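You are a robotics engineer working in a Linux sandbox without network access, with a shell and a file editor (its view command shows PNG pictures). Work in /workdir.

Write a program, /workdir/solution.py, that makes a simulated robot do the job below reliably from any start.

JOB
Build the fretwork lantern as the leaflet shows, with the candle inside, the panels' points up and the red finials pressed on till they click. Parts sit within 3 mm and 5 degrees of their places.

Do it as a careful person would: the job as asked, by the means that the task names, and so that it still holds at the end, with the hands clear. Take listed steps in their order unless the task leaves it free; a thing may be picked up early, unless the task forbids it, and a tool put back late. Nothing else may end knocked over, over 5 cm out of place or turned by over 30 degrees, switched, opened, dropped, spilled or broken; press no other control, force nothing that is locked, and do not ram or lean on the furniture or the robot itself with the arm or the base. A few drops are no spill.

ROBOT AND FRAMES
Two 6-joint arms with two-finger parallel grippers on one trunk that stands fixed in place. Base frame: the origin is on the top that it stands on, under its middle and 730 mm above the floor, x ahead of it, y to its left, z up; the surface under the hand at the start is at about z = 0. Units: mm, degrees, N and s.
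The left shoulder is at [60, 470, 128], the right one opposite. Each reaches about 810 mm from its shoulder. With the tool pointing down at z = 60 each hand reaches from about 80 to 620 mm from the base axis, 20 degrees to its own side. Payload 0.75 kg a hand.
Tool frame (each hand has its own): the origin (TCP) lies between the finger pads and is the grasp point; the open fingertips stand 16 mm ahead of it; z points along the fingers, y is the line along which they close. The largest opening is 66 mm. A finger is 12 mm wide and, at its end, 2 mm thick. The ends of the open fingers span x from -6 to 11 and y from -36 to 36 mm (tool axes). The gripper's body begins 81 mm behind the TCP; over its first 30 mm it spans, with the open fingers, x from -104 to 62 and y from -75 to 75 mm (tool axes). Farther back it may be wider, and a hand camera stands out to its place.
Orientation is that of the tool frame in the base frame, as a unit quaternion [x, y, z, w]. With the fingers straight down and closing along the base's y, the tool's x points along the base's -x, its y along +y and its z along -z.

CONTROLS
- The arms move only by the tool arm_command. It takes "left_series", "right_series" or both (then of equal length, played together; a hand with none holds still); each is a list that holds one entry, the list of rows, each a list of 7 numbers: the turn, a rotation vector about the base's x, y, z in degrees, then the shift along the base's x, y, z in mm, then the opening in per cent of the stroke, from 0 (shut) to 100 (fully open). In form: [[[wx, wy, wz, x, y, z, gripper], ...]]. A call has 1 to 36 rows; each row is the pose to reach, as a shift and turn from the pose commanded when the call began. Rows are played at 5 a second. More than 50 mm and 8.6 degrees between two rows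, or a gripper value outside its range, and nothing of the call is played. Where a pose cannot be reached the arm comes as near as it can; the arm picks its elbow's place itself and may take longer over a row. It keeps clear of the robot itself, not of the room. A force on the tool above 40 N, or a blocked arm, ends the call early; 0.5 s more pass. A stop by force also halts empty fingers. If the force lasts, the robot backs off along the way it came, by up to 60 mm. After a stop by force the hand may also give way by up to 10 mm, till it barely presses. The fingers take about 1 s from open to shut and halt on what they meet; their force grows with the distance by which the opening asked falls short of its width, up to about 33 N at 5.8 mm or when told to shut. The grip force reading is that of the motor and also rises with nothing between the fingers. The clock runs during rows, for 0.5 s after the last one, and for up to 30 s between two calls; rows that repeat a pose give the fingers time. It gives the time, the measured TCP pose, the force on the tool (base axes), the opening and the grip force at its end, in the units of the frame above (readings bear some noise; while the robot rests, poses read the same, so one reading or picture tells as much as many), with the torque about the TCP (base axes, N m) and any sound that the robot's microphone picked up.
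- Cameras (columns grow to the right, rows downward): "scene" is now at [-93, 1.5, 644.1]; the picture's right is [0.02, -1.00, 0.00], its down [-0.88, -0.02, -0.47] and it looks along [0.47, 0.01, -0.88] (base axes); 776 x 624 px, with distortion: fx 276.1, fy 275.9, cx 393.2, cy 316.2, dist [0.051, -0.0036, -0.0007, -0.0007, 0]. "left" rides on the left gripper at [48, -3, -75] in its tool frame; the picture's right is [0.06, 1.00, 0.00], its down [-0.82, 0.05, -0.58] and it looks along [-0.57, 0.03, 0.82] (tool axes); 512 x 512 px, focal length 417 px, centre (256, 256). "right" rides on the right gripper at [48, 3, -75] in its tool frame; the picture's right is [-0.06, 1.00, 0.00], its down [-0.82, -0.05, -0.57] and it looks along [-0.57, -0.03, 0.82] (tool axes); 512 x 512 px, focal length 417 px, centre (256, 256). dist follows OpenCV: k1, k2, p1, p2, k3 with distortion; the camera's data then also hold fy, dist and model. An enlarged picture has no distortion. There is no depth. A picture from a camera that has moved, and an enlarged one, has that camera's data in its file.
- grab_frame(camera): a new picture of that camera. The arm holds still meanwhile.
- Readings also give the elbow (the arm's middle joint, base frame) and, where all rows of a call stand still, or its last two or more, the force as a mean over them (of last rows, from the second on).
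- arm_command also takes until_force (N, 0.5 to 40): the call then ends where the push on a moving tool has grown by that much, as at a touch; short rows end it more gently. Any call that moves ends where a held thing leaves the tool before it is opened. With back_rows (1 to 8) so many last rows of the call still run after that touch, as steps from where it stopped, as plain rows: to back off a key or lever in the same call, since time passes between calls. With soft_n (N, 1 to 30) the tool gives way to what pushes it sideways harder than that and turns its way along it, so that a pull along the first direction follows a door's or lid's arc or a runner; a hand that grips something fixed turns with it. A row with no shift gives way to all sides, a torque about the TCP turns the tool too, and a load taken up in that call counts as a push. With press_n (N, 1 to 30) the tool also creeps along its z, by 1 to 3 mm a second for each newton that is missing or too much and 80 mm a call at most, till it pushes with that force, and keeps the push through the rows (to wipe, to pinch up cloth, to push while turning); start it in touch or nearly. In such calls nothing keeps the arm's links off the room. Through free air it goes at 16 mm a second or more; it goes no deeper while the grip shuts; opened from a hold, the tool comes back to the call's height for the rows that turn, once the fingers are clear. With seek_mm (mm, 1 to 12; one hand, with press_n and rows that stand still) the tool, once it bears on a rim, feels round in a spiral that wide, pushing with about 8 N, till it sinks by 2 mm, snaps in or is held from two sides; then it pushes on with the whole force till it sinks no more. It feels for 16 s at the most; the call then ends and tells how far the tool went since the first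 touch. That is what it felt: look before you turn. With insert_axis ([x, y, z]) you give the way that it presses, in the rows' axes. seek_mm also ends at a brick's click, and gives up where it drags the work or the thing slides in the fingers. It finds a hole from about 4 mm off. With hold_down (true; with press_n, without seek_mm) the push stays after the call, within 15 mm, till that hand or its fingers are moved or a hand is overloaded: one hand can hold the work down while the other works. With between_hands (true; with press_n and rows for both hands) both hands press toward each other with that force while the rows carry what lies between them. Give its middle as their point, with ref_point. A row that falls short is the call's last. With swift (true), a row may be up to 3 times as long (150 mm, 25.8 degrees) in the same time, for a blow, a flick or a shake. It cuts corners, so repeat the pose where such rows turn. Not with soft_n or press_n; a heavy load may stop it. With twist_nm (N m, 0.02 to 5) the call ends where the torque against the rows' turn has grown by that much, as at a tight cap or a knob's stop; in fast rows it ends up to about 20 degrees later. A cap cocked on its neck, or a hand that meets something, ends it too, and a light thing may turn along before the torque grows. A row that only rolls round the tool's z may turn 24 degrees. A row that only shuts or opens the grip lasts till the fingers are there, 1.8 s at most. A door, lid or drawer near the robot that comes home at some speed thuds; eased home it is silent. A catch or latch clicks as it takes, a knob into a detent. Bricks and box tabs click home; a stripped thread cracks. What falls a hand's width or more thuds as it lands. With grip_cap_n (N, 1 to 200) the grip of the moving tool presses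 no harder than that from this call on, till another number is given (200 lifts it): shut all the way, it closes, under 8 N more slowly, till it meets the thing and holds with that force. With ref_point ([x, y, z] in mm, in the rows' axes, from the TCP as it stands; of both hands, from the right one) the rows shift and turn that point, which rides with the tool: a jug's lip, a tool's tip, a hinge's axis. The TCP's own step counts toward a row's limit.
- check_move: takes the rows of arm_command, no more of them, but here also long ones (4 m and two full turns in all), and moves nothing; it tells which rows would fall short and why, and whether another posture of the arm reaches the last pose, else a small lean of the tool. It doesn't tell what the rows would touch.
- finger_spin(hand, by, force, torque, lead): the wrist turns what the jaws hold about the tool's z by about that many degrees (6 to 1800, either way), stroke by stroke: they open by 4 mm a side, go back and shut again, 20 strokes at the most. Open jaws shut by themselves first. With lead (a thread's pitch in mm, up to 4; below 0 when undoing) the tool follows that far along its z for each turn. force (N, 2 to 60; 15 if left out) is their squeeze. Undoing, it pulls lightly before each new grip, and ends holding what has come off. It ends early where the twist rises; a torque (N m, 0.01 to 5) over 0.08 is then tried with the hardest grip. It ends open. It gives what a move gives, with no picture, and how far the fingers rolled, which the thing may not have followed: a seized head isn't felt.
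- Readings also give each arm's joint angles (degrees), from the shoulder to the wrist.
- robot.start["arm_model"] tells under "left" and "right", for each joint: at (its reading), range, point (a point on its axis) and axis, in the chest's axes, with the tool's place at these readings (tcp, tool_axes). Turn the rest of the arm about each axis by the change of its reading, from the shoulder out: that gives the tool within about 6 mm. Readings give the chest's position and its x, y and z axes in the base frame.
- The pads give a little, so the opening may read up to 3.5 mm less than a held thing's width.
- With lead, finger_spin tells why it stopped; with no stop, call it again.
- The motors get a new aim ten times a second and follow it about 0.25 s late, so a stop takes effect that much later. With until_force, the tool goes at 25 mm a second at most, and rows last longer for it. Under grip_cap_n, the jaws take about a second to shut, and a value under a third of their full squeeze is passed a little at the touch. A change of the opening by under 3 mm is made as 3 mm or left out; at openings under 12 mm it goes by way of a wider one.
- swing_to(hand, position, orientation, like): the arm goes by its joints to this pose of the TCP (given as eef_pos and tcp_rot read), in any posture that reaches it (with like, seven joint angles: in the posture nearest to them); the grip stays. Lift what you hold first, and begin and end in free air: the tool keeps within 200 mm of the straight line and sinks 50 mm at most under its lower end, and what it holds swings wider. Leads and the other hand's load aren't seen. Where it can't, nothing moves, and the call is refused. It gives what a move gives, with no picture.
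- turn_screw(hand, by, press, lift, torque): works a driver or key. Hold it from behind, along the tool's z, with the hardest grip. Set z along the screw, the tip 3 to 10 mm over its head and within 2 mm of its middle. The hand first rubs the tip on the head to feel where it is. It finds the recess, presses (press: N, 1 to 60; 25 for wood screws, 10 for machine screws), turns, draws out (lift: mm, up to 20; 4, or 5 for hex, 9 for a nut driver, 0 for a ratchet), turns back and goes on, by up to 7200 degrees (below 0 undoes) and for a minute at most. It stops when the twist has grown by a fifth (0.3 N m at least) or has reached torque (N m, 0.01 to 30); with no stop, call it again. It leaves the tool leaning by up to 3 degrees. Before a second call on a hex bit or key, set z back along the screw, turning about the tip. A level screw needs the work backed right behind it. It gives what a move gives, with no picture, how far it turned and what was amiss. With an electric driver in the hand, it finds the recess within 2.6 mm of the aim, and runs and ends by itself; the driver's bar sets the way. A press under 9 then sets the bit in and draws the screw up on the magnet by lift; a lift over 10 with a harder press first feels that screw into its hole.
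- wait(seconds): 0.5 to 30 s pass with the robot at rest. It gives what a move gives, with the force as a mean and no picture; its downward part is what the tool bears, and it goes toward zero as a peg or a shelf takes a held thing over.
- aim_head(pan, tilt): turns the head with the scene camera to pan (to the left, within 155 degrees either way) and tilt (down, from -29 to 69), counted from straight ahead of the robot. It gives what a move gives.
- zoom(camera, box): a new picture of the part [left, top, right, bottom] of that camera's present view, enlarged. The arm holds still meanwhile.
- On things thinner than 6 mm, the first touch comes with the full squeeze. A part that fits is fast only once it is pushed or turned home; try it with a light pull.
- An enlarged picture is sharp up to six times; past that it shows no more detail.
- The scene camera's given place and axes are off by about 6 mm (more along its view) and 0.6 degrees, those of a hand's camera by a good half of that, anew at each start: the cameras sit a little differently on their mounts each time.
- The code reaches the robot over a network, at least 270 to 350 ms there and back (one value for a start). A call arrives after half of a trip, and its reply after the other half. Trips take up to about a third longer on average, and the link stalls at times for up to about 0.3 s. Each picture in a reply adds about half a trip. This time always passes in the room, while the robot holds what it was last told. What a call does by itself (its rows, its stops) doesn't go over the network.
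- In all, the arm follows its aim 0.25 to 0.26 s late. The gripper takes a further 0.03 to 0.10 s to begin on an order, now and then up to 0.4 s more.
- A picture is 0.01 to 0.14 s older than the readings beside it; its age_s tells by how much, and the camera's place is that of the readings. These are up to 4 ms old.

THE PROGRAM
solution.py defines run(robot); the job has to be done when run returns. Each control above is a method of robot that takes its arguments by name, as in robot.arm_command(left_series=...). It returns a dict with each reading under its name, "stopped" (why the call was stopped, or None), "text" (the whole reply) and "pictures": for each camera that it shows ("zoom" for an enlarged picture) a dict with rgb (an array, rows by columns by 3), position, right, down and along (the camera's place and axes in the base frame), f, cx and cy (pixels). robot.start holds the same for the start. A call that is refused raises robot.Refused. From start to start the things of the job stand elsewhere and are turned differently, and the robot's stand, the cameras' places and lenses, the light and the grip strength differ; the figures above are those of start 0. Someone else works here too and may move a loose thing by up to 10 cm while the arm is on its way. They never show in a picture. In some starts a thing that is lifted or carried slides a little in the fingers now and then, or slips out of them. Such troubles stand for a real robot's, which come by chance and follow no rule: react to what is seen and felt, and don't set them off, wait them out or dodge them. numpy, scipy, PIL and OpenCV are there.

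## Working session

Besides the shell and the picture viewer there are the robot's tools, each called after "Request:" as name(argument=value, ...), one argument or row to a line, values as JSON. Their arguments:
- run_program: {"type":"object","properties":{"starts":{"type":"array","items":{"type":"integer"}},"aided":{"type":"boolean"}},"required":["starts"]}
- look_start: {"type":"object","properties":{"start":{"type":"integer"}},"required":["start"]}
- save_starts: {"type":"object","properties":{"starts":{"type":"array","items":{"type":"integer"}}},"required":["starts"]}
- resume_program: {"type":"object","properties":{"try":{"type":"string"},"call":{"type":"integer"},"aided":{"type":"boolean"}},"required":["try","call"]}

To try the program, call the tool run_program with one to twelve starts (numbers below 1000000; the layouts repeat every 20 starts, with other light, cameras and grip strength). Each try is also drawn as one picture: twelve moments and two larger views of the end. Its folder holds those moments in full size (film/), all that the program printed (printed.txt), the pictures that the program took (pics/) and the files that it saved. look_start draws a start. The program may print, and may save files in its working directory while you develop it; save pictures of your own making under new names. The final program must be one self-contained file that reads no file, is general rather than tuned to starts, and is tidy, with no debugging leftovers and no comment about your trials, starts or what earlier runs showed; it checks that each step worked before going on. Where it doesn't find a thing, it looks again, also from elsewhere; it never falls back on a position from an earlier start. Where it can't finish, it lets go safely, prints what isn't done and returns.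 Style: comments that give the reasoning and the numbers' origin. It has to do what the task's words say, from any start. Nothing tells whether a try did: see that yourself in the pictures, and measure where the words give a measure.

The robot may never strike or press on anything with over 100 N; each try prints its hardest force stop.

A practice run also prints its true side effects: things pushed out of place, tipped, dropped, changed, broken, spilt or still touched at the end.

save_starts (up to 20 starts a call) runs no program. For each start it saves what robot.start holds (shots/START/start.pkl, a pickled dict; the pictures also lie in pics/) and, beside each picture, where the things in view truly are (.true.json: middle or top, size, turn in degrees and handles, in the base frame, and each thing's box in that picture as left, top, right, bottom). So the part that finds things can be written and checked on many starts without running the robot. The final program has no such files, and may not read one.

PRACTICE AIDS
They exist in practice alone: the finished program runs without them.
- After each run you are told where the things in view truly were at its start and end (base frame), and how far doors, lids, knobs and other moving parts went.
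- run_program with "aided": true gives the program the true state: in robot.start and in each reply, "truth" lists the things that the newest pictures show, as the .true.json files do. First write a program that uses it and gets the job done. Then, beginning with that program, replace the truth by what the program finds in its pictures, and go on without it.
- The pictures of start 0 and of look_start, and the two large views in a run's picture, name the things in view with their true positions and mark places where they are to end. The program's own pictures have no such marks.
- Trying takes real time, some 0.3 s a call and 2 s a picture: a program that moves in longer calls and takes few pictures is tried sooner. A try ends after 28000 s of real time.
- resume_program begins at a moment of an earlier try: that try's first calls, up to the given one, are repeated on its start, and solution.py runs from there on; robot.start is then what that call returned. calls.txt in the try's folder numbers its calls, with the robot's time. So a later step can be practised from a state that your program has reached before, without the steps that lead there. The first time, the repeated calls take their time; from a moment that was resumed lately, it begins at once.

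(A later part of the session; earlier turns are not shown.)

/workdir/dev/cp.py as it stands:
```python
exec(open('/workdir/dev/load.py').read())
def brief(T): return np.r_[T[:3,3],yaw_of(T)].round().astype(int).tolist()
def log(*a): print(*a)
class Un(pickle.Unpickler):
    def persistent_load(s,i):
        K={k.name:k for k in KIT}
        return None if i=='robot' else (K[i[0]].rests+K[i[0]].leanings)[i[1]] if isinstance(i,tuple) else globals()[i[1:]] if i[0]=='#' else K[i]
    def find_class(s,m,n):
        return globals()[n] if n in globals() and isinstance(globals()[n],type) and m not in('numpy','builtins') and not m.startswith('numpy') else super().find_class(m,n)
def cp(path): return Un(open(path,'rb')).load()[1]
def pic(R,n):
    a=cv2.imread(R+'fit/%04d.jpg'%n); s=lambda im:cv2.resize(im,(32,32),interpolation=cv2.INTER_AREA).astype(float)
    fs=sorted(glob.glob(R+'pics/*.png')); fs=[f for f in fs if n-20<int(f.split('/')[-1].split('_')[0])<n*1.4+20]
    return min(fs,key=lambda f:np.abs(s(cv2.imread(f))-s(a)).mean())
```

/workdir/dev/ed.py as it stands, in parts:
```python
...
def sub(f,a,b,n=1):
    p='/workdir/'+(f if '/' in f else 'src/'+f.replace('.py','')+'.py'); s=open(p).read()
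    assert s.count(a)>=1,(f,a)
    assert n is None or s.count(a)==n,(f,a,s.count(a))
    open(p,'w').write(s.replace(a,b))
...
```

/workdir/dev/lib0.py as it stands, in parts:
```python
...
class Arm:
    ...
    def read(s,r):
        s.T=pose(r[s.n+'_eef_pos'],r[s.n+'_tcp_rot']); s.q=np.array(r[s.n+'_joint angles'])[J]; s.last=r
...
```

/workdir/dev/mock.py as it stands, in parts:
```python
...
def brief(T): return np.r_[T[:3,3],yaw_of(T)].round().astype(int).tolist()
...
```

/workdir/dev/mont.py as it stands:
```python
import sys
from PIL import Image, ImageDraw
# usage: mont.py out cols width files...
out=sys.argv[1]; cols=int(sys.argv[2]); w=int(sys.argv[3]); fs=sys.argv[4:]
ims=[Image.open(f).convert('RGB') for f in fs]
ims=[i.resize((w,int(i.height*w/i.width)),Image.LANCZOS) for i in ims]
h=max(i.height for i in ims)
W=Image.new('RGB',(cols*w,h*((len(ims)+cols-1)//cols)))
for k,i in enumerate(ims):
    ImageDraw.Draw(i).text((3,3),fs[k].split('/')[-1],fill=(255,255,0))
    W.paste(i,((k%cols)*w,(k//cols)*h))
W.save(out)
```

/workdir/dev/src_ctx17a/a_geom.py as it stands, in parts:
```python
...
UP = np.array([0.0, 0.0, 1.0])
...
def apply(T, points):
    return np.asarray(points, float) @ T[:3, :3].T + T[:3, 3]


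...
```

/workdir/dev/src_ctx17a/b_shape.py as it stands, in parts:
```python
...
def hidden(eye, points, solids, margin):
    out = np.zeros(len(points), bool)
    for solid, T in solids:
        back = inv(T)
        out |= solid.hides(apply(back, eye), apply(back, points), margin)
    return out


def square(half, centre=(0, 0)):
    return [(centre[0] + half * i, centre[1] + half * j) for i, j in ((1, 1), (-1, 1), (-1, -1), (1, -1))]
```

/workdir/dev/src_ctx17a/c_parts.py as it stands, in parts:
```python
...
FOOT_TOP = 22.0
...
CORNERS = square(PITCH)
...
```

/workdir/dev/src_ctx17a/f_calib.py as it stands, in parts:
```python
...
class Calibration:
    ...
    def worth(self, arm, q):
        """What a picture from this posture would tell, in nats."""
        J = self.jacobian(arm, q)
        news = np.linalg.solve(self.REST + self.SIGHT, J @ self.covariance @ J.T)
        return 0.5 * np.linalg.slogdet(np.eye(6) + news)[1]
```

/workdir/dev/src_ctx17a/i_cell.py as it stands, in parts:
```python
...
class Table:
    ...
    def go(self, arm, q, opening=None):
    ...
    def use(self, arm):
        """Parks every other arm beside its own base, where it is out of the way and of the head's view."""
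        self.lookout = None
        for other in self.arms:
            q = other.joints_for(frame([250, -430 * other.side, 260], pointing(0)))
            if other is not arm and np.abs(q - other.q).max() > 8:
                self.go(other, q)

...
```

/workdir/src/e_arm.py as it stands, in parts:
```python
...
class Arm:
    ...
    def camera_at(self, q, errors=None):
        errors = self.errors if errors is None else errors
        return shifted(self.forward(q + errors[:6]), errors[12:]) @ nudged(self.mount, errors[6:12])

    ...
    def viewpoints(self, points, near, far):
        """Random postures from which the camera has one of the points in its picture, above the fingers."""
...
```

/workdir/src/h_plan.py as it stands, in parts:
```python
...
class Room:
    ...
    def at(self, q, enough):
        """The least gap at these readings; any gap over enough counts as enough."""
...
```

```bash
cd /workdir; sed -n 1,62p runs/069_start4035/log.txt | cut -c1-220; grep -n "ready" src/*.py | cut -c1-200
```

```text
13 12    found post 0 [180.5, 329.9, 20.3, -0.5, -0.1, -0.1]
13 12    found post 0 [179.9, 166.4, 20.6, -0.3, -0.0, -0.3]
13 12    found post 0 [180.5, 275.6, 20.4, -0.4, 0.1, 90.4]
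13 12    found post 0 [180.4, 221.3, 20.4, 0.0, -0.3, -90.5]
13 12    found panel 0 [312.1, 263.1, 5.1, 2.3, -0.4, -0.4]
13 12    found panel 0 [312.4, 212.8, 4.8, 2.3, -0.5, -0.4]
13 12    found panel 0 [314.4, 315.5, 3.4, -2.1, -0.9, -0.6]
13 12    found panel 0 [312.8, 162.4, 4.3, 2.3, -0.6, -0.4]
13 12    found foot 0 [62.7, 252.5, 5.2, -0.3, -0.4, 37.2]
13 12    found roof 0 [348.5, -164.8, 17.0, -0.3, -0.5, -1.5]
13 12    found cowl 0 [200.9, -331.7, 0.5, -0.2, -0.3, -0.0]
13 12    found cup 0 [274.2, -56.1, 0.4, -0.2, -0.4, -0.0]
13 12    found candle 0 [205.3, -199.4, 0.7, 0.0, -0.2, -0.0]
13 12    found finial 0 [21.9, -287.2, -0.2, -0.3, -0.5, 0.0]
13 12    found finial 0 [-65.8, -108.1, -0.2, -0.2, 0.0, 0.0]
13 12    found finial 0 [261.4, 80.1, -0.1, 0.1, 0.1, -0.0]
13 12    found finial 0 [146.2, -114.5, -0.2, -0.1, -0.2, -0.0]
33 82 calibrated [57.8, 260.4, 0.0, -0.0, 0.1, 38.0] [ 4.78 -7.99  5.29 -0.15 -0.22 -0.74] [9, 0] [ 0.11  0.08  0.25 -1.67  0.24 -2.49 -1.18  4.42 -2.07 -0.03  0.27 -0.02  1.22 -1.99 -0.08] [0. 0. 0. 0. 0. 0. 0. 0. 0. 0.
33 82 checkpoint find_foot0
40 82    found post 0 [172.7, 336.7, 19.9, 0.0, -0.2, 0.6]
40 82    found post 0 [174.1, 174.5, 20.0, 0.0, -0.1, 0.5]
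40 82    found post 0 [173.9, 228.9, 20.1, 0.4, -0.1, -89.6]
40 82    found post 0 [173.4, 282.8, 19.9, -0.1, -0.3, 91.0]
40 82    found panel 0 [302.3, 221.0, 4.3, 2.1, 0.5, 0.7]
40 82    found panel 0 [302.2, 321.2, 3.9, -2.8, 0.3, 0.8]
40 82    found panel 0 [302.3, 271.2, 3.9, 2.1, 0.5, 0.7]
40 82    found panel 0 [302.9, 171.2, 4.1, 2.2, 0.5, 0.6]
40 82    found roof 0 [347.5, -152.5, 11.7, 0.0, 0.0, 89.2]
40 82    found cowl 0 [200.4, -318.3, -0.3, 0.2, 0.0, 0.0]
40 82    found cup 0 [269.7, -44.8, -0.2, 0.1, 0.6, 0.0]
40 82    found candle 0 [203.5, -187.6, -0.1, -0.1, -0.3, 0.0]
40 82    found finial 0 [22.9, -276.9, -0.4, -0.9, -0.5, 0.0]
40 82    found finial 0 [-66.1, -100.7, -0.3, -0.2, -0.0, 0.0]
40 82    found finial 0 [255.3, 89.7, -0.2, 0.2, -0.1, -0.0]
40 82    found finial 0 [143.6, -104.3, -0.3, -0.3, -0.2, 0.0]
40 82 site [260.0, 60.0, 0.0, 0.0, 0.0, 80.0] [inf, 9.4, 13.4, 19.4] foot [57.8, 260.4, 0.0, -0.0, 0.1, 38.0]
40 82 checkpoint find_kit0
40 82 finial ASIDE left 4.8 lean 0 [255.3, 89.7, -0.2, 0.2, 0.0, -75.0] [430.0, 340.0, 0.0, 0.0, 0.0, -15.0]
42 114    seen 0.99 [-0.32 -0.33 -1.15  0.63 -0.14  0.  ]
44 120       settle [-0.75  0.61 -0.48] [-0.04  0.13  0.01] [-0.01 -0.08  0.25  0.16 -0.15 -0.08]
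45 122       settle [-0.74  1.23 -0.41] [ 0.41  0.26 -0.04] [-0.01  0.1  -0.07  0.06  0.45 -0.08]
46 124       settle [-0.74  1.23 -0.41] [ 0.41  0.26 -0.04] [-0.01  0.1  -0.07  0.06  0.45 -0.08]
47 125       settle [-0.62  1.29 -0.52] [ 0.27  0.09 -0.02] [ 0.01 -0.    0.13 -0.04  0.15  0.02]
51 131    hold [ 1.62  0.39 -0.61  0.47  0.78  0.1 ] 20.2
58 169    seen 1.0 [ 1.27  2.34 -0.19  0.37  0.28 -0.  ]
58 169 foot direct left 16.7 lean 25 [57.8, 260.4, 0.0, -0.0, 0.1, 38.0] [260.0, 60.0, 0.0, 0.0, 0.0, 80.0]
60 180    seen 1.0 [-0.15  0.38  0.11 -0.13  0.16  0.06]
62 185    ! arm_command None ["left hand out of reach, approached as far as the arm can: row 1 (row 1: the arm would meet the robot's body; short by 7.0 mm and 1.0 degrees)"]
62 185 TROUBLE the left arm was stopped: out of reach
74 199    lantern 0.99 249 [ 0.07 -0.57  0.13  0.03 -0.06 -0.04]
74 199 foot direct left 4.8 lean 15 [57.7, 260.8, 0.1, -0.3, -0.1, -141.9] [260.0, 60.0, 0.0, -0.0, -0.0, -100.0]
76 215    seen 1.0 [-0.3  -0.29 -0.32 -0.05  0.17 -0.04]
78 222       settle [-0.29 -0.79 -0.22] [-0.19 -0.08  0.12] [ 0.16  0.01  0.06  0.07 -0.34  0.15]
81 226    hold [-0.21  0.57 -0.03 -0.6  -0.07 -0.84] 40.0
81 226    low way 10.0 True 5 1 5
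88 253    seen 1.0 [-1.39  0.33  0.29 -0.21 -0.04 -0.03]
99 285 calibrated [260.1, 59.9, -0.0, -0.0, -0.0, -99.9] [ 0.33 -0.12  0.42 -0.02  0.01  0.05] [13, 0] [ 0.11  0.1   0.23 -1.68  0.25 -2.5  -1.39  4.59 -2.    0.    0.3  -0.02  1.06 -1.91 -0.  ] [0. 0. 0. 0. 0. 0. 0. 0. 
99 285 site [260.1, 59.9, -0.0, -0.0, -0.0, -99.9] [4.3, 6.3, 10.3, 16.3] foot [260.1, 59.9, -0.0, -0.0, -0.0, -99.9]
99 285 checkpoint place_foot0
99 285 cup direct left 0.0 lean 0 [269.7, -44.8, -0.2, -0.3, 0.5, -75.0] [260.1, 59.9, 18.7, -0.0, 0.0, -69.9]
101 301    seen 0.98 [-1.09 -0.4   0.17 -0.57 -0.08  0.  ]
103 306       settle [0.4  0.3  2.81] [-0.13 -0.17  0.04] [-0.01 -0.37  0.16 -0.11  0.03  0.05]
src/i_cell.py:171:        for arm, _ in itertools.product(self.ready or self.arms, range(4)):
src/i_cell.py:245:    def ready(self):
src/i_cell.py:297:        for arm in sorted(self.ready, key=lambda arm: norm(arm.shoulder - core[0])):
src/j_job.py:81:        return make_plan(self.ready, self.solids(but=[thing]), thing, self.lift(thing), goals, rise, holds, tight)
src/j_job.py:105:        there = handling(self.ready, kind, spots, 12)
src/j_job.py:106:        price += (there + handling(self.ready, kind, [thing.pose], self.lift(thing))).min(axis=1)
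src/j_job.py:157:            return make_plan(self.ready, solids, there, 12, [there.pose], 12, holds)
src/j_job.py:181:        for arm, lean in itertools.product(self.ready, LEANS):
src/j_job.py:185:        rooms = {arm: [Room(arm, self.solids(but), 0.0) for but in ([], [thing])] for arm in self.ready}
src/j_job.py:322:        other = next((other for other in self.ready if other is not arm), None)
src/j_job.py:490:        for arm, lean in itertools.product(self.ready, (0, 10, -10, 20, -20, 30, -30)):
src/j_job.py:547:        price = np.where(free, handling(self.ready, kind, ways[:, -1], 12).min(axis=1), np.inf)
```

```bash
cd /workdir; cat src/i_cell.py
```

```text
# ----------------------------------------------------------------------------
# The work table: what stands on it, and the moves that every step is made of.
# ----------------------------------------------------------------------------
class Table:
    def __init__(self, robot):
        self.robot = robot
        self.arms = [Arm(robot, "left"), Arm(robot, "right")]
        self.calibration = Calibration(self.arms)
        self.things, self.lost, self.leaflet, self.racks = [], [], [], []
        self.foot = None
        self.lookout = None         # the arm whose camera watches the other one work, if any
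        robot.aim_head(pan=0, tilt=62)          # from here on the head stays still, so that it can be calibrated
        self.head = View(robot.grab_frame(camera="scene")["pictures"]["scene"])

    # -- what is where --
    def solids(self, but=()):
        """All that stands on the table."""
        but = [*but, *(arm.load for arm in self.arms)]
        parts = [s for thing in self.things if thing not in but for s in thing.solids()]
        return STAND + self.leaflet + self.racks + parts

    def loose(self, kind=None):
        return [thing for thing in self.things if kind in (None, thing.kind) and thing.seat is None]

    def built(self, kind=None):
        return [thing for thing in self.things if kind in (None, thing.kind) and thing.seat is not None]

    def lacking(self, kind):
        return kind.count - sum(thing.kind is kind for thing in self.things)

    @property
    def busy(self):
        """The arm that holds something, if any."""
        return next((arm for arm in self.arms if arm.load), None)

    def forget(self, thing):
        self.things.remove(thing)
        self.lost.append(thing)
        if thing is self.foot:
            self.foot = None

    def lantern(self, parts):
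        """The foot and these parts as one shape."""
        shape = FOOT.shape
        for part in parts:
            shape = shape.joined(part.kind.shape, part.seat)
        return shape

    def put(self, thing, pose):
        thing.pose = pose
        if thing is self.foot:
            for part in self.built():
                part.pose = pose @ part.seat

    def fit(self, views, thing, guesses, sigma, tries=700):
        """The best fit of a thing from any of these guesses, with everything else hiding it."""
        others = self.solids(but=[thing])
        others += [s for arm in self.arms if arm.load not in (None, thing) for s in arm.load.solids()]
        fits = [fit_pose(views, thing.kind.shape, guess, sigma, others, tries) for guess in guesses]
        return max(fits, key=lambda fit: fit.merit)

    # -- the head's view --
    def head_shot(self, point):
        """The sharpest picture that the head can give of what is round a point."""
        view = enlarged(self.robot, "scene", self.head, point, 6)
        view.pose, view.screens = self.head.pose, [s for arm in self.arms for s in arm.solids()]
        return view

    def find(self, view, kind, count, anywhere, but=None):
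        """Poses and rests of up to count further parts in a picture: as the kit is laid out, or however they are."""
        known = [thing for thing in self.things if thing not in (but, *(arm.load for arm in self.arms))]
        floors = []
        if anywhere and (kind.round or kind is POST):       # their colour shows against the foot and the roof
            floors = self.racks + [s for thing in known if thing.kind in (FOOT, ROOF) for s in thing.solids()]
        search = Search(view, self.leaflet + [s for thing in known for s in thing.solids()], floors)
        racked = [thing.pose for thing in self.loose(kind) if thing.rest.rack and thing in known]
        return search.find(kind, count, kind.rests + kind.leanings if anywhere else kind.rests[:1], racked)

    def search(self, view, anywhere):
        """Looks in a picture for the parts that are lacking."""
        for kind in (POST, PANEL, FOOT, ROOF, COWL, CUP, CANDLE, FINIAL):       # the tall ones hide the others
            for pose, rest in self.find(view, kind, self.lacking(kind), anywhere) if self.lacking(kind) else []:
                thing = Thing(kind, pose, rest, sure=not anywhere or bool(rest.rack))
                thing.tried = [way for old in self.lost if old.kind is kind and apart(old.pose, pose) < 15
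                               for way in old.tried]
                self.things.append(thing)
                self.racks += [(rest.rack, upright(pose))] if rest.rack else []
                log('   found', kind.name, (kind.rests + kind.leanings).index(rest), brief(pose))  # dev
        self.foot = next(iter(self.loose(FOOT)), None)

    def overview(self):
        self.use(self.busy)
        view = overview(self.robot)
        view.pose, view.screens = self.head.pose, [s for arm in self.arms for s in arm.solids() + arm.load_solids()]
        return view

    def survey(self):
        """Finds the leaflet and the kit as it is laid out, with its racks."""
        view = self.overview()
        self.things, self.racks = [self.foot] if self.foot else [], []
        self.leaflet = find_leaflet(view)
        self.search(view, anywhere=False)

    def locate(self):
        """Makes sure that everything is where it was, and looks for what isn't."""
        view = self.overview()
        if not self.follow_lantern(view):
            self.use(None)          # a hand and what it holds may hide it
            view = self.overview()
            if not self.follow_lantern(view):
                if self.built():
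                    raise Trouble("the lantern is not to be seen")
                self.forget(self.foot)
        for thing in self.loose():
            if thing is not self.foot and thing not in [arm.load for arm in self.arms]:
                fit = self.fit([view], thing, [thing.pose], np.multiply(thing.rest.sigma, (0.7, 0.7, 0.3, 1, 1, 0.4)))
                if fit.support < 0.55 and fit.count > 15:
                    log('   gone', thing.kind.name, brief(thing.pose), fit.support, fit.count)  # dev
                    self.forget(thing)
                elif fit.support > 0.7 and apart(fit.pose, thing.pose) > 3:
                    thing.pose = fit.pose
        self.search(view, anywhere=True)

    def follow_lantern(self, view):
        """Finds the lantern again, though it may have been moved by 10 cm and turned. Returns False if it can't."""
        if self.foot is None or self.foot in [arm.load for arm in self.arms]:
            return True
        parts, here = self.built(), self.foot.pose
        shape, others = self.lantern(parts), self.solids(but=[self.foot] + parts)
        fit = fit_pose([view], shape, here, [3, 3, 0.3, 0.1, 0.1, 2], others)
        if fit.support < 0.65:
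            search = Search(view, [])
            likeness = [(kind, search.likeness(kind)) for kind in {FOOT} | {part.kind for part in parts}]
            core = {kind: np.vstack([apply(part.seat, kind.core) for part in parts if part.kind is kind] or [kind.core])
                    for kind, _ in likeness}
            guesses = [nudged(here, [x, y, 0, 0, 0, a]) for x in range(-120, 121, 8) for y in range(-120, 121, 8)
                       for a in range(-40, 45, 10)]
            guesses.sort(key=lambda T: -sum(sample(image, view.project(apply(T, core[kind]))).sum()
                                            for kind, image in likeness))
            fit = max((fit_pose([view], shape, T, [5, 5, 0.3, 0.1, 0.1, 5], [], tries=700) for T in guesses[:12]),
                      key=lambda fit: fit.merit)
        log('   lantern', round(fit.support, 2), fit.count, difference(fit.pose, here))  # dev
        if fit.support < 0.55 or fit.count < 60:
            return False
        if apart(fit.pose, here) > 2 or abs(difference(fit.pose, here)[5]) > 1:
            self.put(self.foot, upright(shifted(fit.pose, -fit.pose[2, 3] * UP)))
        return True

    def needed(self, kind):
        """The loose parts of a kind, of which there must be one."""
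        if not self.loose(kind):
            self.hunt(kind)
        if not self.loose(kind):
            raise Trouble(f"no {kind.name} is to be seen")
        return self.loose(kind)

    def hunt_all(self):
        for kind in KIT:
            if self.lacking(kind):
                self.hunt(kind)

    def hunt(self, kind):
        """Looks for a lacking part with the hands' cameras, first where the head can't see.
        An arm that isn't calibrated sees things up to 30 mm off, and would take known ones for new."""
        points = table_grid(25.0).reshape(-1, 3) + 10 * UP
        points = points[(points[:, 0] < 520) & (np.abs(points[:, 1]) < 420)]
        solids, wanted = self.solids(), self.lacking(kind)
        worth = 1.0 + 12 * hidden(self.head.eye, points, solids + [s for arm in self.arms for s in arm.solids()], 8.0)
        for arm, _ in itertools.product(self.ready or self.arms, range(4)):
            if self.lacking(kind) < wanted:
                return
            self.use(arm)
            room, best = self.room(arm), None
            for q in arm.viewpoints(points, 330, 450)[:80]:
                view = arm.view_at(q)
                seen = view.shows(points, 25) & (view.project(points)[:, 1] < 300) & (lengths(points - view.eye) < 550)
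                seen[seen] = ~hidden(view.eye, points[seen], solids, 5.0)
                if (best is None or worth @ seen > worth @ best[1]) and room.at(q, 45.0) >= 45.0:
                    best = (q, seen)
            if best:
                self.go(arm, best[0], Arm.STROKE)
                worth[best[1]] *= 0.1
                self.search(arm.look(), anywhere=True)

    # -- moves --
    def room(self, arm, also=()):
        others = [s for other in self.arms if other is not arm for s in other.solids() + other.load_solids()]
        opening = max(arm.opening, arm.asked)
        return Room(arm, [*self.solids(), *others, *also], opening, arm.load and arm.load.kind, arm.hold)

    def go(self, arm, q, opening=None):
        if q is None:
            raise Trouble(f"the {arm.name} arm can't reach that far")
        if Room(arm, self.solids(), arm.opening if opening is None else opening).at(q, 0.0) < -5:
            raise Trouble(f"the {arm.name} hand has no room there")        # as when a part has swung in its fingers
        arm.fix_aim()
        arm.asked = arm.asked if opening is None else opening
        arm.follow(self.room(arm).route(q))

    def use(self, arm):
        """Parks every other arm beside its own base, where it is out of the way and of the head's view."""
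        self.lookout = None
        for other in self.arms:
            q = other.joints_for(frame([250, -430 * other.side, 260], pointing(0)))
            if other is not arm and np.abs(q - other.q).max() > 8:
                self.go(other, q)

    # -- calibration --
    def calibrate(self, arm):
        """Looks at the foot from one posture after another, each the most telling, till none tells much."""
        cal, misses = self.calibration, 0
        for _ in range(10):
            room, solids = self.room(arm), self.solids(but=[self.foot])
            marks = apply(cal.foot, [(*c, FOOT_TOP) for c in CORNERS + square(62)])
            choice = [q for q in arm.viewpoints([apply(cal.foot, FOOT_TOP * UP)], 230, 360)[:70]
                      if hidden(arm.camera_at(q)[:3, 3], marks, solids, 3.0).sum() < 2 and room.at(q, 45.0) >= 45.0]
            q = max(choice[:35], key=lambda q: cal.worth(arm, q) - np.abs(q - arm.q).max() / 150, default=None)
            if q is None or cal.worth(arm, q) < 1.0:
                return
            self.use(arm)
            self.go(arm, q)
            misses = 0 if cal.observe(arm, arm.look(), solids) else misses + 1
            if misses > 1:
                raise Trouble("the foot isn't where it was")
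            self.put(self.foot, cal.foot)

    def calibrate_all(self):
        """First the arms; then the head's camera, good to 6 mm and 0.6 degrees, is made to agree with them."""
        vague = not self.calibration.sights
        self.calibration.new_place(upright(shifted(self.foot.pose, -self.foot.pose[2, 3] * UP)), 8 if vague else 3, 1.5)
        for arm in sorted(self.arms, key=lambda arm: apart(arm.tool, self.foot.pose)):
            self.calibrate(arm)
        self.use(None)
        view = self.head_shot(self.foot.pose[:3, 3])
        spread = spread_about(frame(view.eye), self.foot.pose, [5, 5, 7, 0.5, 0.5, 0.5]) * (1.0 if vague else 0.16)
        fit = fit_pose([view], FOOT.shape, self.foot.pose, spread, self.solids(but=[self.foot]), tries=5000)
        if fit.support < 0.65:
            raise Trouble("the foot isn't where it was")
        self.head.correct(self.foot.pose @ inv(fit.pose))
        log('calibrated', brief(self.foot.pose), difference(fit.pose, self.foot.pose), [sum(s[0] is arm for s in self.calibration.sights) for arm in self.arms], *[arm.errors for arm in self.arms])  # dev

    @property
    def ready(self):
        """The arms that have seen enough of the foot to be trusted."""
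        return [arm for arm in self.arms if sum(sight[0] is arm for sight in self.calibration.sights) >= 3]

    # -- taking and leaving --
    def face(self, post, views):
        """Gives a post the quarter turn that puts its grooves where the pictures show them; its edges can hardly tell.
        A groove is darker than the wood on either side, or the table shows through it: its contrast is 0.25 or more,
        and that of a plain face 0.18 at the most. Returns whether the post had to be turned."""
        middles = np.array([(x, 0, POST_BODY) for x in (-6.3, -7.5, -8.7)] + [(-10, 0, z) for z in (30, 50, 70, 90)])
        marks = (middles[:, None] + [(0, 0, 0), (0, -6, 0), (0, 6, 0)]).reshape(-1, 3)
        normals = np.where(middles[:, 2:] == POST_BODY, UP, (-1, 0, 0))
        poses, grooved = [post.pose @ frame(R=rot_z(a)) for a in QUARTERS], np.zeros(4)
        screens = self.solids(but=[post]) + post.solids()[:1]       # the last is its pin
        for view, (k, T) in itertools.product(views, enumerate(poses)):
            points = apply(T, marks)
            clear = view.shows(points) & ~hidden(view.eye, points, screens + view.screens, 0.8)
            facing = (unit(view.eye - points[::3]) * (normals @ T[:3, :3].T)).sum(axis=1) > 0.25
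            seen = facing & clear.reshape(-1, 3).all(axis=1)
            colours = view.colours(view.project(points).reshape(-1, 3, 2))
            looks = np.dstack([np.log(colours.sum(axis=2) + 10), 3 * warmth(colours)])
            contrast = lengths(looks[:, 1:] - looks[:, :1]).min(axis=1)
            grooved[k] += np.median(contrast[seen]) - 0.22 if seen.any() else 0
        best = np.argmax(grooved + np.roll(grooved, -1) + (0.05, 0, 0, 0))
        log('   grooves', grooved, 'TURNED' if best else '')  # dev
        post.pose = poses[best]
        return best > 0

    def see(self, thing, view):
        """Puts a thing's pose right from a hand's picture, in which it may also turn up elsewhere or upset."""
        kind, before = thing.kind, thing.pose
        guesses = [before @ frame(R=rot_z(a)) for a in (QUARTERS if kind is POST else [0])]
        fit = self.fit([view], thing, guesses, [*thing.rest.sigma[:5], min(thing.rest.sigma[5], 3)], 2500)
        log('   seen', round(fit.support, 2), difference(fit.pose, before))  # dev
        found = [(fit.pose, thing.rest)] if fit.support > 0.7 else []
        for pose, rest in [] if found and thing.sure else self.find(view, kind, 1, anywhere=True, but=thing):
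            other = self.fit([view], thing, [pose], [1.0] * 6, 2500)
            if not found or other.merit > fit.merit - 0.05 * fit.count:
                found = [(pose, rest)]
            log('   refound', kind.name, round(fit.merit), round(other.merit), fit.count, other.count, (kind.rests + kind.leanings).index(rest), brief(pose))  # dev
        if not found:
            self.forget(thing)
            raise Trouble(f"the {kind.name} isn't where it was")
        (thing.pose, thing.rest), thing.sure = found[0], True
        if kind is POST:
            self.face(thing, [view])
        if apart(thing.pose, before) > 15:
            thing.tried = []

    def examine(self, thing):
        """Takes a hand's camera to a thing: from afar it can't be told how a fallen part lies."""
        core, solids = apply(thing.pose, thing.kind.core), self.solids(but=[thing])
        for arm in sorted(self.ready, key=lambda arm: norm(arm.shoulder - core[0])):
            room, near = self.room(arm), 150 + 2 * thing.kind.radius
            choice = [q for q in arm.viewpoints([core.mean(axis=0)], near, near + 90)[:80]
                      if not hidden(arm.camera_at(q)[:3, 3], core, solids, 2.0).any() and room.at(q, 30.0) >= 30.0]
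            if choice:
                self.use(arm)
                self.go(arm, min(choice, key=lambda q: strain(arm, arm.tool_at(q), 0)), Arm.STROKE)
                return self.see(thing, arm.look())

    def reconcile(self, views, thing, guess, spread):
        """A hand's camera that sees little of the lantern is placed only roughly by it. The held part, which the
        other cameras see too, places it better. Returns whether the first view has been put right that way."""
        if views[0].slack is None or len(views) == 1:
            return False
        slack, views[0].slack = np.pad(views[0].slack, (0, 3)), None
        own = self.fit(views[:1], thing, [guess], spread)
        rest = self.fit(views[1:], thing, [own.pose], own.covariance + slack)
        if min(own.support, rest.support) < 0.8:
            return False
        shift = slack @ np.linalg.solve(own.covariance + slack, difference(rest.pose, own.pose))
        views[0].correct(frame(shift[:3]))
        log('      reconciled', shift[:3], round(own.support, 2), round(rest.support, 2))  # dev
        return True

    def see_load(self, arm, views, sigma):
        """Finds how the hand holds its part. The first picture is the hand's own.
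        A part may slide down and swing between the pads, but it can hardly move across them."""
        thing, tool = arm.load, views[0].tool
        guess, pad = tool @ arm.hold, tool @ frame(PAD)
        firm = spread_about(pad, guess, [sigma] * 4 + [1.5, sigma])
        fit = self.fit(views, thing, [guess], firm)
        if fit.support < 0.8 and self.reconcile(views, thing, guess, firm):
            return self.see_load(arm, views, sigma)
        for enough, slides, swings, spread in ((0.92, (0, 5, 10), [0], [2.5, 0.6, 2.5, 1.2, 2.5, 0.8]),
                                               (0.7, (0, 10, 20), range(-45, 46, 15), [4, 1, 4, 2, 5, 1.5])):
            if fit.support < enough:
                guesses = [shifted(pad @ frame(R=rot_y(swing)) @ inv(pad) @ guess, -slide * UP)
                           for slide in slides for swing in swings]
                other = self.fit(views, thing, guesses, spread_about(pad, guess, spread), 7500 // len(guesses))
                fit = other if other.merit > fit.merit + 0.15 * fit.count else fit
        if fit.support < 0.65 and len(views) > 1:       # the cameras disagree: go by the nearer ones
            return self.see_load(arm, views[:-1], sigma)
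        if fit.support < 0.6:
            raise Trouble(f"the {thing.kind.name} isn't in the fingers as it should be")
        if norm(difference(fit.pose @ inv(guess) @ pad, pad)[:3]) > 2.5 or norm(difference(fit.pose, guess)[3:]) > 4: log('   SLID', round(fit.support, 2), difference(fit.pose @ inv(guess) @ pad, pad))  # dev
        # A round part's turn about its own axis can't be seen, and stays as it was.
        thing.pose = fit.pose @ frame(R=rot_z(yaw_of(inv(fit.pose) @ guess) if thing.kind.round else 0))
        arm.hold = inv(tool) @ thing.pose

    def vantage(self, arm, T):
        """The nearest posture back along the fingers from T at which the hand has 12 mm to spare."""
        room = self.room(arm)
        for back, up in itertools.product(np.arange(BACK_OFF, 140, 10), (0, 15)):
            q = arm.joints_for(shifted(T, up * UP - back * T[:3, 2]))
            if q is not None and room.at(q, 12.0) >= 12.0:
                return q
        return arm.joints_for(shifted(T, -BACK_OFF * T[:3, 2]))

    def take(self, plan, lift):
        """Looks at the thing from close by, grips it and lifts it.
        Returns False, with the thing's pose put right, if that isn't what the plan counted on."""
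        arm, thing, kind = plan.arm, plan.thing, plan.thing.kind
        before, turn = thing.pose, plan.turn
        self.use(arm)
        thing.tried.append((arm, plan.grasp))
        self.go(arm, self.vantage(arm, before @ turn @ plan.grasp), kind.opening)
        self.see(thing, arm.look())
        if apart(thing.pose, before) > 5 or norm(difference(thing.pose, before)[3:]) > 8:
            del thing.tried[-1:]
            return False
        T = thing.pose @ turn @ plan.grasp
        arm.slide(shifted(T, -25 * T[:3, 2]), pace=8)
        arm.slide(T, pace=6)
        if norm(difference(arm.tool, T)[:3]) > 8:
            raise Trouble(f"the fingers can't get round the {kind.name}")
        arm.settle(T, PAD, within=1.0, tries=4)
        hold = inv(arm.tool) @ thing.pose @ turn
        hold[1, 3] = inv(plan.grasp)[1, 3]          # the fingers centre what they close on
        arm.grip(0.0)
        if not max(kind.width - 4.5, 1.2) < arm.opening < kind.width + 3:          # the pads give by up to 3.5 mm
            raise Trouble(f"the fingers didn't close on the {kind.name}")
        arm.load, arm.hold, thing.home = thing, hold, thing.pose @ turn
        thing.seat, thing.place, thing.done = None, None, False
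        if arm.by_mast:
            arm.draw_back(BACK_OFF)
        else:
            arm.slide(shifted(arm.tool, lift * UP), pace=4, free=False)
        self.see_load(arm, [arm.look()], 1.5)
        log('   hold', difference(arm.hold, inv(plan.grasp)), arm.opening)  # dev
        return True

    def leave(self, arm):
        """Opens the fingers and draws them back. The thing is taken to stay where the hand had it."""
        thing = arm.load
        thing.pose, arm.load, arm.hold = arm.carried, None, None
        arm.grip(thing.kind.opening)
        arm.draw_back(BACK_OFF)

    def set_down(self, arm, goal):
        """Puts the held thing on the table, and looks how it stays there."""
        thing = arm.load
        self.go(arm, arm.joints_for(shifted(goal, 12 * UP) @ inv(arm.hold)))
        for push in (2.0, 5.0, 8.0):
            self.see_load(arm, [arm.look()], 0.5)
            arm.slide(shifted(goal, -push * UP) @ inv(arm.hold), pace=3, free=False)
            short = arm.carried[2, 3] - goal[2, 3]
            if short < 2 or arm.pressure > 6:
                break
        if short > 8:           # far from the foot, an arm's heights are off by up to 5 mm
            raise Trouble(f"something lies where the {thing.kind.name} was to go")
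        self.leave(arm)
        thing.rest, thing.tried = thing.kind.standing or thing.rest, []
        thing.sure = tilt_of(goal) < 1 and thing.rest is thing.kind.standing
        thing.pose = upright(thing.pose) if thing.sure else thing.pose
        self.see(thing, arm.look())
```

```bash
cd /workdir; cat > /tmp/r2.py <<'EOF'
__name__='x'
exec(open('/tmp/fly2.py').read())
job=cp('/workdir/runs/069_start4035/cp_place_foot0.pkl')
self=job; cal=job.calibration; arm=job.arms[1]
room, solids = self.room(arm), self.solids(but=[self.foot])
marks = apply(cal.foot, [(*c, FOOT_TOP) for c in CORNERS + square(62)])
v=arm.viewpoints([apply(cal.foot, FOOT_TOP * UP)], 230, 360)
print(len(v))
choice = [q for q in v[:70] if hidden(arm.camera_at(q)[:3, 3], marks, solids, 3.0).sum() < 2 and room.at(q, 45.0) >= 45.0]
print(len(choice), [round(cal.worth(arm,q),1) for q in choice[:35]])
print(brief(job.arms[0].tool))
EOF
python3 /tmp/r2.py
grep -h "calibrated" runs/06[5-9]*/log.txt | grep -o "\] \[[0-9]*, [0-9]*\]" | sort | uniq -c | sort -k1 -n -r | head -50; for f in runs/0[56]*/log.txt; do l=$(grep calibrated $f | tail -1 | grep -o "\] \[[0-9]*, [0-9]*\]"); echo "$f $l"; done | grep -E "\[[0-2],|, [0-2]\]"
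```

```text
211
68 [np.float64(19.6), np.float64(19.6), np.float64(19.6), np.float64(19.5), np.float64(19.4), np.float64(19.6), np.float64(19.6), np.float64(19.6), np.float64(19.2), np.float64(19.4), np.float64(19.5), np.float64(19.6), np.float64(19.8), np.float64(19.6), np.float64(19.7), np.float64(19.0), np.float64(19.0), np.float64(19.4), np.float64(19.4), np.float64(19.4), np.float64(19.5), np.float64(19.4), np.float64(18.7), np.float64(19.5), np.float64(19.3), np.float64(19.6), np.float64(19.5), np.float64(19.7), np.float64(18.9), np.float64(19.2), np.float64(19.4), np.float64(19.7), np.float64(19.6), np.float64(19.7), np.float64(19.5)]
[248, 430, 267, -32]
      6 ] [9, 0]
      5 ] [9, 7]
      4 ] [12, 11]
      3 ] [8, 7]
      3 ] [7, 7]
      3 ] [12, 12]
      3 ] [11, 11]
      2 ] [9, 8]
      2 ] [7, 6]
      2 ] [6, 7]
      2 ] [13, 8]
      2 ] [13, 10]
      2 ] [13, 0]
      2 ] [10, 11]
      1 ] [9, 10]
      1 ] [8, 8]
      1 ] [8, 6]
      1 ] [7, 9]
      1 ] [7, 8]
      1 ] [17, 7]
      1 ] [13, 9]
      1 ] [13, 12]
      1 ] [13, 11]
      1 ] [12, 9]
      1 ] [12, 7]
      1 ] [12, 6]
      1 ] [12, 10]
      1 ] [11, 9]
      1 ] [11, 12]
      1 ] [10, 8]
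      1 ] [10, 6]
      1 ] [10, 12]
      1 ] [10, 0]
runs/068_start4015/log.txt ] [9, 0]
runs/069_start4035/log.txt ] [13, 0]
```

```bash
cd /workdir; python3 - <<'EOF'
exec(open('dev/ed.py').read())
sub('i_cell.py','''        cal, misses = self.calibration, 0
        for _ in range(10):
''','''        cal, misses = self.calibration, 0
        self.use(arm)
        for _ in range(10):
''')
sub('i_cell.py','''                return
            self.use(arm)
            self.go(arm, q)
            misses''','''                return
            self.go(arm, q)
            misses''')
EOF
grep -n -A14 "def calibrate(self" src/i_cell.py; grep -n "panel" runs/069_start4015/log.txt | cut -c1-160
```

```text
211:    def calibrate(self, arm):
212-        """Looks at the foot from one posture after another, each the most telling, till none tells much."""
213-        cal, misses = self.calibration, 0
214-        self.use(arm)
215-        for _ in range(10):
216-            room, solids = self.room(arm), self.solids(but=[self.foot])
217-            marks = apply(cal.foot, [(*c, FOOT_TOP) for c in CORNERS + square(62)])
218-            choice = [q for q in arm.viewpoints([apply(cal.foot, FOOT_TOP * UP)], 230, 360)[:70]
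219-                      if hidden(arm.camera_at(q)[:3, 3], marks, solids, 3.0).sum() < 2 and room.at(q, 45.0) >= 45.0]
220-            q = max(choice[:35], key=lambda q: cal.worth(arm, q) - np.abs(q - arm.q).max() / 150, default=None)
221-            if q is None or cal.worth(arm, q) < 1.0:
222-                return
223-            self.go(arm, q)
224-            misses = 0 if cal.observe(arm, arm.look(), solids) else misses + 1
225-            if misses > 1:
5:13 12    found panel 0 [289.1, 162.7, 3.9, 1.6, 1.5, 0.3]
6:13 12    found panel 0 [288.3, 211.7, 3.9, 1.3, 1.8, 0.5]
7:13 12    found panel 0 [287.6, 260.4, 4.4, 1.1, 1.8, 0.7]
8:13 12    found panel 0 [288.5, 309.8, 3.4, -3.9, 1.7, 0.8]
24:40 79    found panel 0 [299.3, 168.6, 4.4, 2.1, 0.5, 0.1]
25:40 79    found panel 0 [299.0, 268.2, 4.7, -0.9, 3.2, -179.8]
26:40 79    found panel 0 [299.4, 218.5, 4.1, -0.9, 3.2, -179.8]
27:40 79    found panel 0 [300.1, 318.8, 3.7, -0.6, -4.4, -179.8]
223:436 953 panel direct left 0.4 lean 10 [300.1, 318.8, 3.7, -2.8, 0.4, 0.2] [216.4, 63.7, 22.0, -0.0, -0.0, -100.2]
247:466 1027 panel direct left 0.5 lean 10 [299.0, 268.2, 4.7, 2.0, 0.6, 0.2] [253.7, 10.2, 22.0, 0.0, 0.0, 169.9]
286:516 1136 TROUBLE the panel has caught on something
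288:522 1151 TROUBLE the panel is jammed in the lantern
```

```bash
cd /workdir; sed -n 222,292p runs/069_start4015/log.txt | cut -c1-230; ls runs/069_start4015/fit | tail -40 | tr '\n' ' '
```

```text
436 953 checkpoint rake_in6
436 953 panel direct left 0.4 lean 10 [300.1, 318.8, 3.7, -2.8, 0.4, 0.2] [216.4, 63.7, 22.0, -0.0, -0.0, -100.2]
438 965    seen 0.9 [-0.42  0.48 -1.07 -0.12  0.06 -0.13]
440 970       settle [ 0.5  -0.27 -0.22] [ 0.06 -0.11 -0.02] [ 0.08  0.07 -0.05 -0.1  -0.1   0.1 ]
443 974    hold [ 0.1  -0.12 -0.25  0.02 -0.22 -0.11] 2.9
444 982    lookout -1.44 [ 231.4  -189.78  131.02] 15
448 990       reg 0.83/457 [0.28 0.04 1.65] 0.91/747 [ 1.26 -0.99  0.93] 0.94/726 [ 0.19  0.05 -0.03]
448 990       guides [ 0.23 -0.29  0.12 -0.21]
448 990    aim 0 miss [-2.07  0.18 28.1 ] turn [ 0.51  0.12 -0.45] reg [0.45 0.09 1.7 ]
448 990       settle [-2.07  0.18  1.1 ] [ 0.46  0.19 -0.37] [ 0.24  0.42 -0.82 -0.02  0.89 -0.21]
449 995       settle [-1.54  0.05 -0.38] [ 0.12  0.02 -0.01] [ 0.19 -0.01  0.1   0.01  0.05  0.18]
451 1000       settle [ 1.19 -0.66 -0.46] [-0.15  0.06  0.01] [-0.18  0.09 -0.06  0.08 -0.16 -0.15]
452 1001       settle [1.09 0.24 0.54] [ 0.02 -0.21 -0.02] [-0.01 -0.01 -0.08 -0.22  0.04 -0.05]
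457 1006       reg 0.91/349 [-0.12 -0.    0.85] 0.90/738 [ 0.67 -0.56  0.69] 0.90/672 [-0.29  0.09  0.32]
457 1006       guides [ 0.2  -0.38  0.19 -0.36]
457 1006    try 1 miss [ 0.69  0.3  -3.56] -3.5 turn [-0.04 -0.09  0.09] F [-0.3, 0.0, 1.6] reg [0.37 0.08 1.02]
458 1012    lower 87 0.0 [ 0.17  0.58 88.39  0.04 -0.11 -0.04] [-0.9, 0.8, -0.3]
459 1015    lower 59 0.0 [ 0.29 -1.29 61.1  -0.2  -0.05  0.01] [0.1, -3.2, 1.3]
460 1019    lower 31 0.0 [-0.49 -0.81 33.71 -0.21 -0.12  0.15] [0.4, 0.3, 0.1]
461 1023    lower 0 3.0 [-0.6  -1.04 -0.27 -0.25 -0.18 -0.06] [-0.4, -0.7, 1.3]
466 1027       reg 0.83/356 [-0.51  0.18  0.47] 0.91/714 [ 1.07 -0.9   1.09] 0.90/465 [-0.03  0.05  0.5 ]
466 1027    left at 0.78 115 [-0.27  0.06 -0.45  0.56 -0.1  -0.14] 3
466 1027    left at 0.65 101 [-0.28 -0.21  0.95 -0.14 -0.03  0.15] 2
466 1027    left at 0.87 91 [-0.18 -1.14  0.06 -0.1  -0.17 -0.09] 1
466 1027 checkpoint install7
466 1027 panel direct left 0.5 lean 10 [299.0, 268.2, 4.7, 2.0, 0.6, 0.2] [253.7, 10.2, 22.0, 0.0, 0.0, 169.9]
469 1044    seen 0.97 [-1.16  1.13 -1.63 -0.08  0.88 -0.09]
471 1050       settle [ 1.4  -1.71  0.38] [-0.   -0.23 -0.21] [ 0.19  0.22 -0.4  -0.14 -0.01  0.05]
472 1051       settle [-0.87 -0.18  0.99] [ 0.01 -0.22 -0.24] [ 0.22 -0.29  0.12 -0.14 -0.01  0.05]
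473 1053       settle [-0.26  0.95 -0.37] [ 0.22  0.07 -0.01] [-0.02  0.02  0.07 -0.14  0.09  0.05]
474 1055       settle [-0.66  1.16 -0.07] [ 0.25  0.12 -0.03] [-0.01 -0.04  0.09 -0.14  0.19  0.05]
478 1061    hold [-2.8  -0.04 -0.31 -0.08 -1.21 -0.12] 2.9
480 1072    lookout -1.78 [ -44.92 -324.29  102.51] 33
484 1078       reg 0.78/402 [ 0.77 -0.62  0.7 ] 0.68/646 [-0.1   0.2   0.47] 0.90/730 [0.15 0.02 0.34]
484 1078       reconciled [ 0.89 -0.74  1.32] 0.85 0.87
484 1078       guides [-0.1   0.09  0.06 -0.11]
484 1078    aim 0 miss [ 0.68  1.74 26.95] turn [ 0.96 -0.11 -0.19] reg [ 0.89  0.12 -0.57]
484 1078       settle [ 0.68  1.74 -0.05] [0.95 0.19 0.09] [-0.05  1.05 -1.77 -0.21  1.65 -0.3 ]
485 1083       settle [-0.54 -2.4  -0.77] [-0.23  0.02 -0.  ] [ 0.1   0.26 -0.28  0.09 -0.16  0.15]
487 1088       settle [-0.2  -0.64 -2.27] [-0.02 -0.03 -0.36] [ 0.05 -0.03  0.49  0.01 -0.53 -0.22]
488 1090       settle [ 0.03 -0.42  1.22] [-0.2  -0.06  0.06] [ 0.01 -0.11 -0.05  0.01 -0.03  0.08]
494 1097       reg 0.69/279 [ 0.43 -0.47  0.9 ] 0.59/505 [-0.53 -0.22  0.67] 0.85/678 [-0.18 -0.09  0.92]
494 1097       guides [-0.15 -1.47  0.07  1.12]
494 1097    try 1 miss [ 2.33 -1.28 -6.01] -5.9 turn [-0.09 -0.21  0.02] F [0.0, -0.2, -0.2] reg [ 0.94 -0.52  0.91]
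498 1102       reg 0.89/299 [ 0.66 -0.57  0.55] 0.67/547 [-0.08  0.24  0.59] 0.91/709 [0.07 0.03 0.8 ]
498 1102       reconciled [ 0.74 -0.54  0.77] 0.89 0.85
498 1102       guides [-0.14 -1.25  0.13 -0.02]
498 1102    aim 1 miss [ 3.11 -1.92  9.3 ] turn [-0.09 -0.54  0.02] reg [ 0.95 -0.04 -0.18]
499 1108       settle [-0.04 -0.91  1.57] [-0.16 -0.13  0.07] [ 0.08  0.04 -0.35 -0.08  0.14  0.11]
500 1110       settle [-1.13  1.23  2.24] [0.21 0.13 0.18] [ 0.05  0.03 -0.49  0.02  0.74  0.11]
505 1115       reg 0.82/289 [ 0.66 -0.37  0.5 ] 0.69/525 [-0.22 -0.55  1.1 ] 0.91/665 [-0.11  0.    0.89]
505 1115       guides [-0.05 -0.21  0.11  0.05]
505 1115    try 2 miss [ 0.88  0.57 -6.79] -6.6 turn [ 0.85 -0.44 -0.15] F [-0.2, 0.6, -0.6] reg [ 1.14 -0.21  0.59]
506 1120    lower 84 0.0 [ 0.43 -0.41 82.77  0.12  0.1   0.01] [1.1, -0.9, 0.0]
507 1123    lower 56 0.0 [-0.13 -1.99 55.64  0.04 -0.09 -0.4 ] [0.6, -2.4, 1.7]
508 1127    lower 28 0.0 [-0.58 -1.48 30.93 -0.22 -0.11 -0.28] [0.0, 0.9, 0.4]
509 1131    lower 0 3.0 [ 5.69 -3.65  9.78 -1.34 -0.86  0.39] [-0.4, 0.2, 8.5]
512 1131       reg 0.37/172 [ 0.4  -1.18  0.41] 0.49/393 [1.16 0.87 0.65] 0.64/444 [-0.05  0.03  0.16]
512 1131    SLID 0.91 [-0.35  0.11  0.31  2.05  4.63  0.08]
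512 1131    looked [ 2.91 -1.89 12.16] 3.6
513 1136    lower 0 8.0 [ 6.53 -4.54  7.99 -1.65 -1.04  0.2 ] [0.2, -0.3, 9.7]
516 1136       reg 0.52/178 [ 1.06 -1.52  0.63] 0.52/409 [1.41 0.25 0.53] 0.59/379 [ 0.27 -0.79  0.24]
516 1136    SLID 0.78 [ 0.25 -0.7   1.42  0.62  5.85  0.42]
516 1136    looked [ 2.48 -5.63 11.86] 4.6
516 1136 TROUBLE the panel has caught on something
519 1143    drawn out 0.77 [-0.8  -3.8   8.38 -5.52 -1.87 -0.73]
522 1151 TROUBLE the panel is jammed in the lantern
534 1168    lantern 0.63 1133 [-0.17 -3.27 -0.07 -0.1  -0.05 -0.67]
534 1168 END cpu 164.458444781
0413.jpg 0414.jpg 0416.jpg 0417.jpg 0422.jpg 0423.jpg 0427.jpg 0428.jpg 0438.jpg 0443.jpg 0446.jpg 0447.jpg 0448.jpg 0455.jpg 0456.jpg 0457.jpg 0464.jpg 0465.jpg 0466.jpg 0469.jpg 0478.jpg 0482.jpg 0483.jpg 0484.jpg 0492.jpg 0493.jpg 0494.jpg 0496.jpg 0497.jpg 0498.jpg 0503.jpg 0504.jpg 0505.jpg 0510.jpg 0511.jpg 0512.jpg 0514.jpg 0515.jpg 0516.jpg 0519.jpg 
```

```bash
cd /workdir; d=runs/069_start4015/fit; python3 dev/mont.py /tmp/a.png 3 560 $d/0503.jpg $d/0504.jpg $d/0505.jpg $d/0510.jpg $d/0511.jpg $d/0512.jpg
```

```text
(no output)
```

View /tmp/a.png

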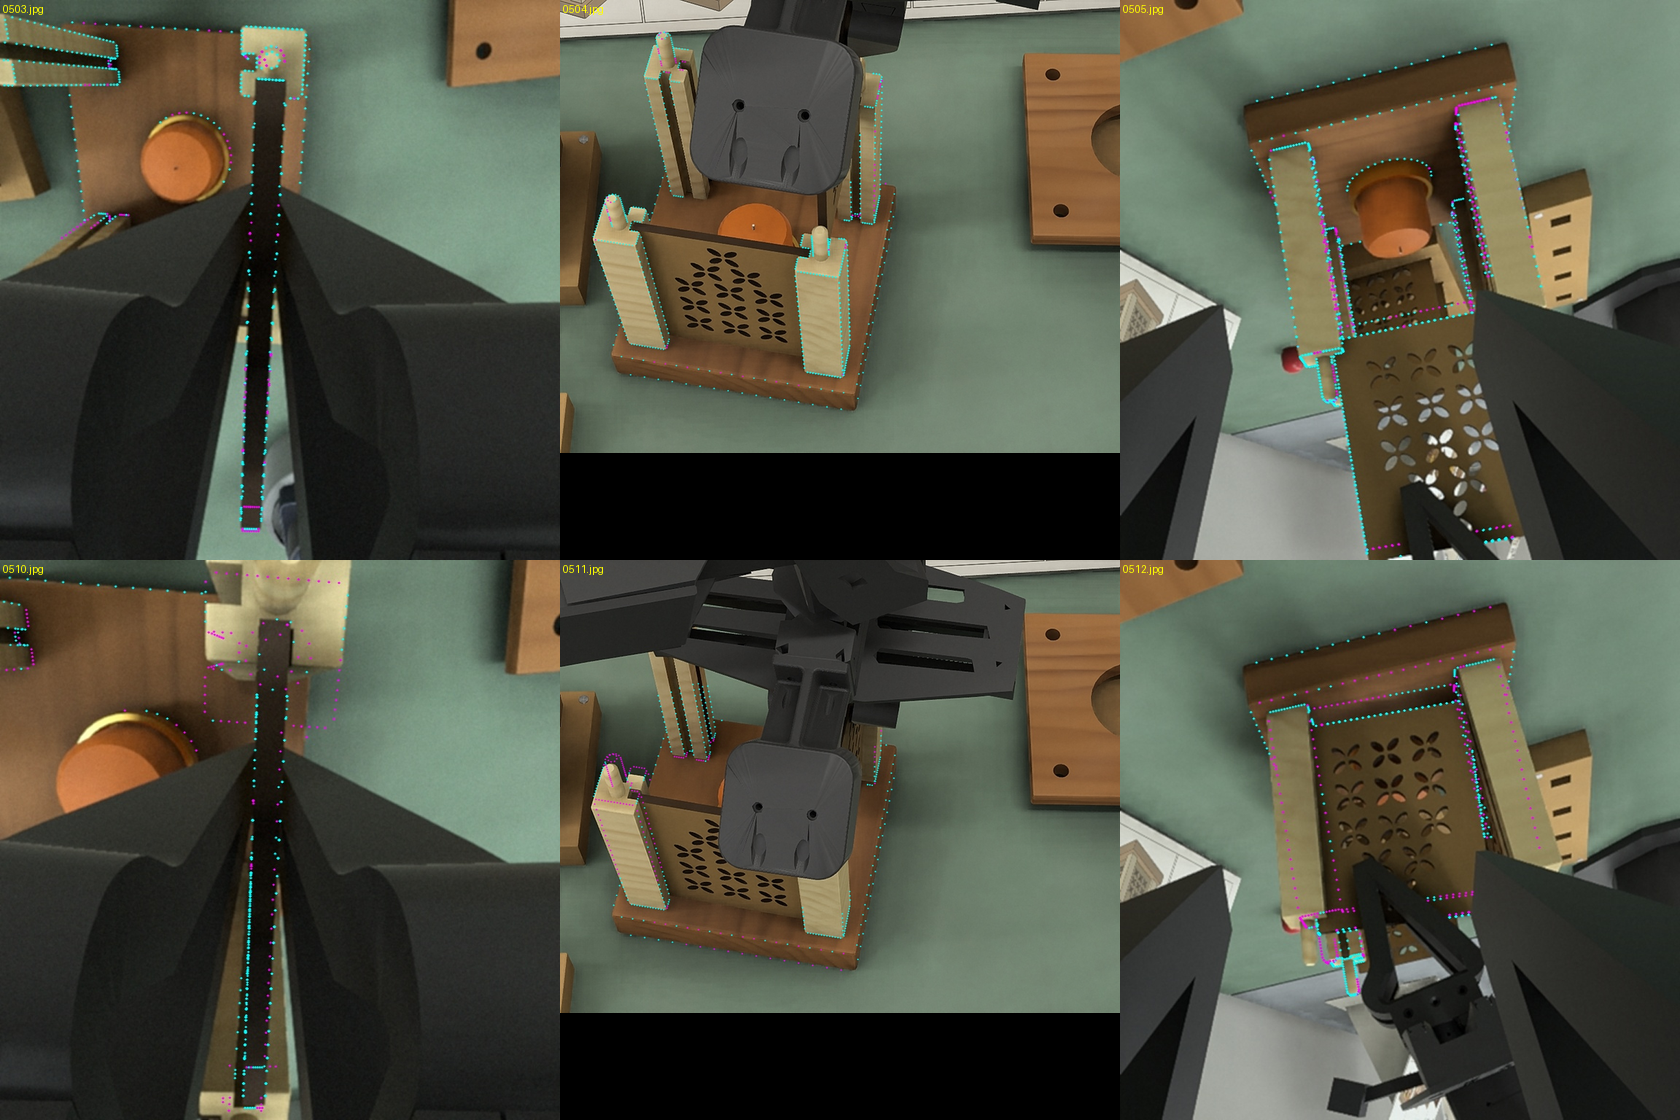

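```bash
cd /workdir; ls runs/069_start4015/pics | grep -E "^(50[3-5]|51[0-9]|52[0-9])" | grep png | tr '\n' ' '
```

```text
505_left.png 510_left.png 520_left.png 524_left.png 525_zoom.png 526_zoom.png 
```

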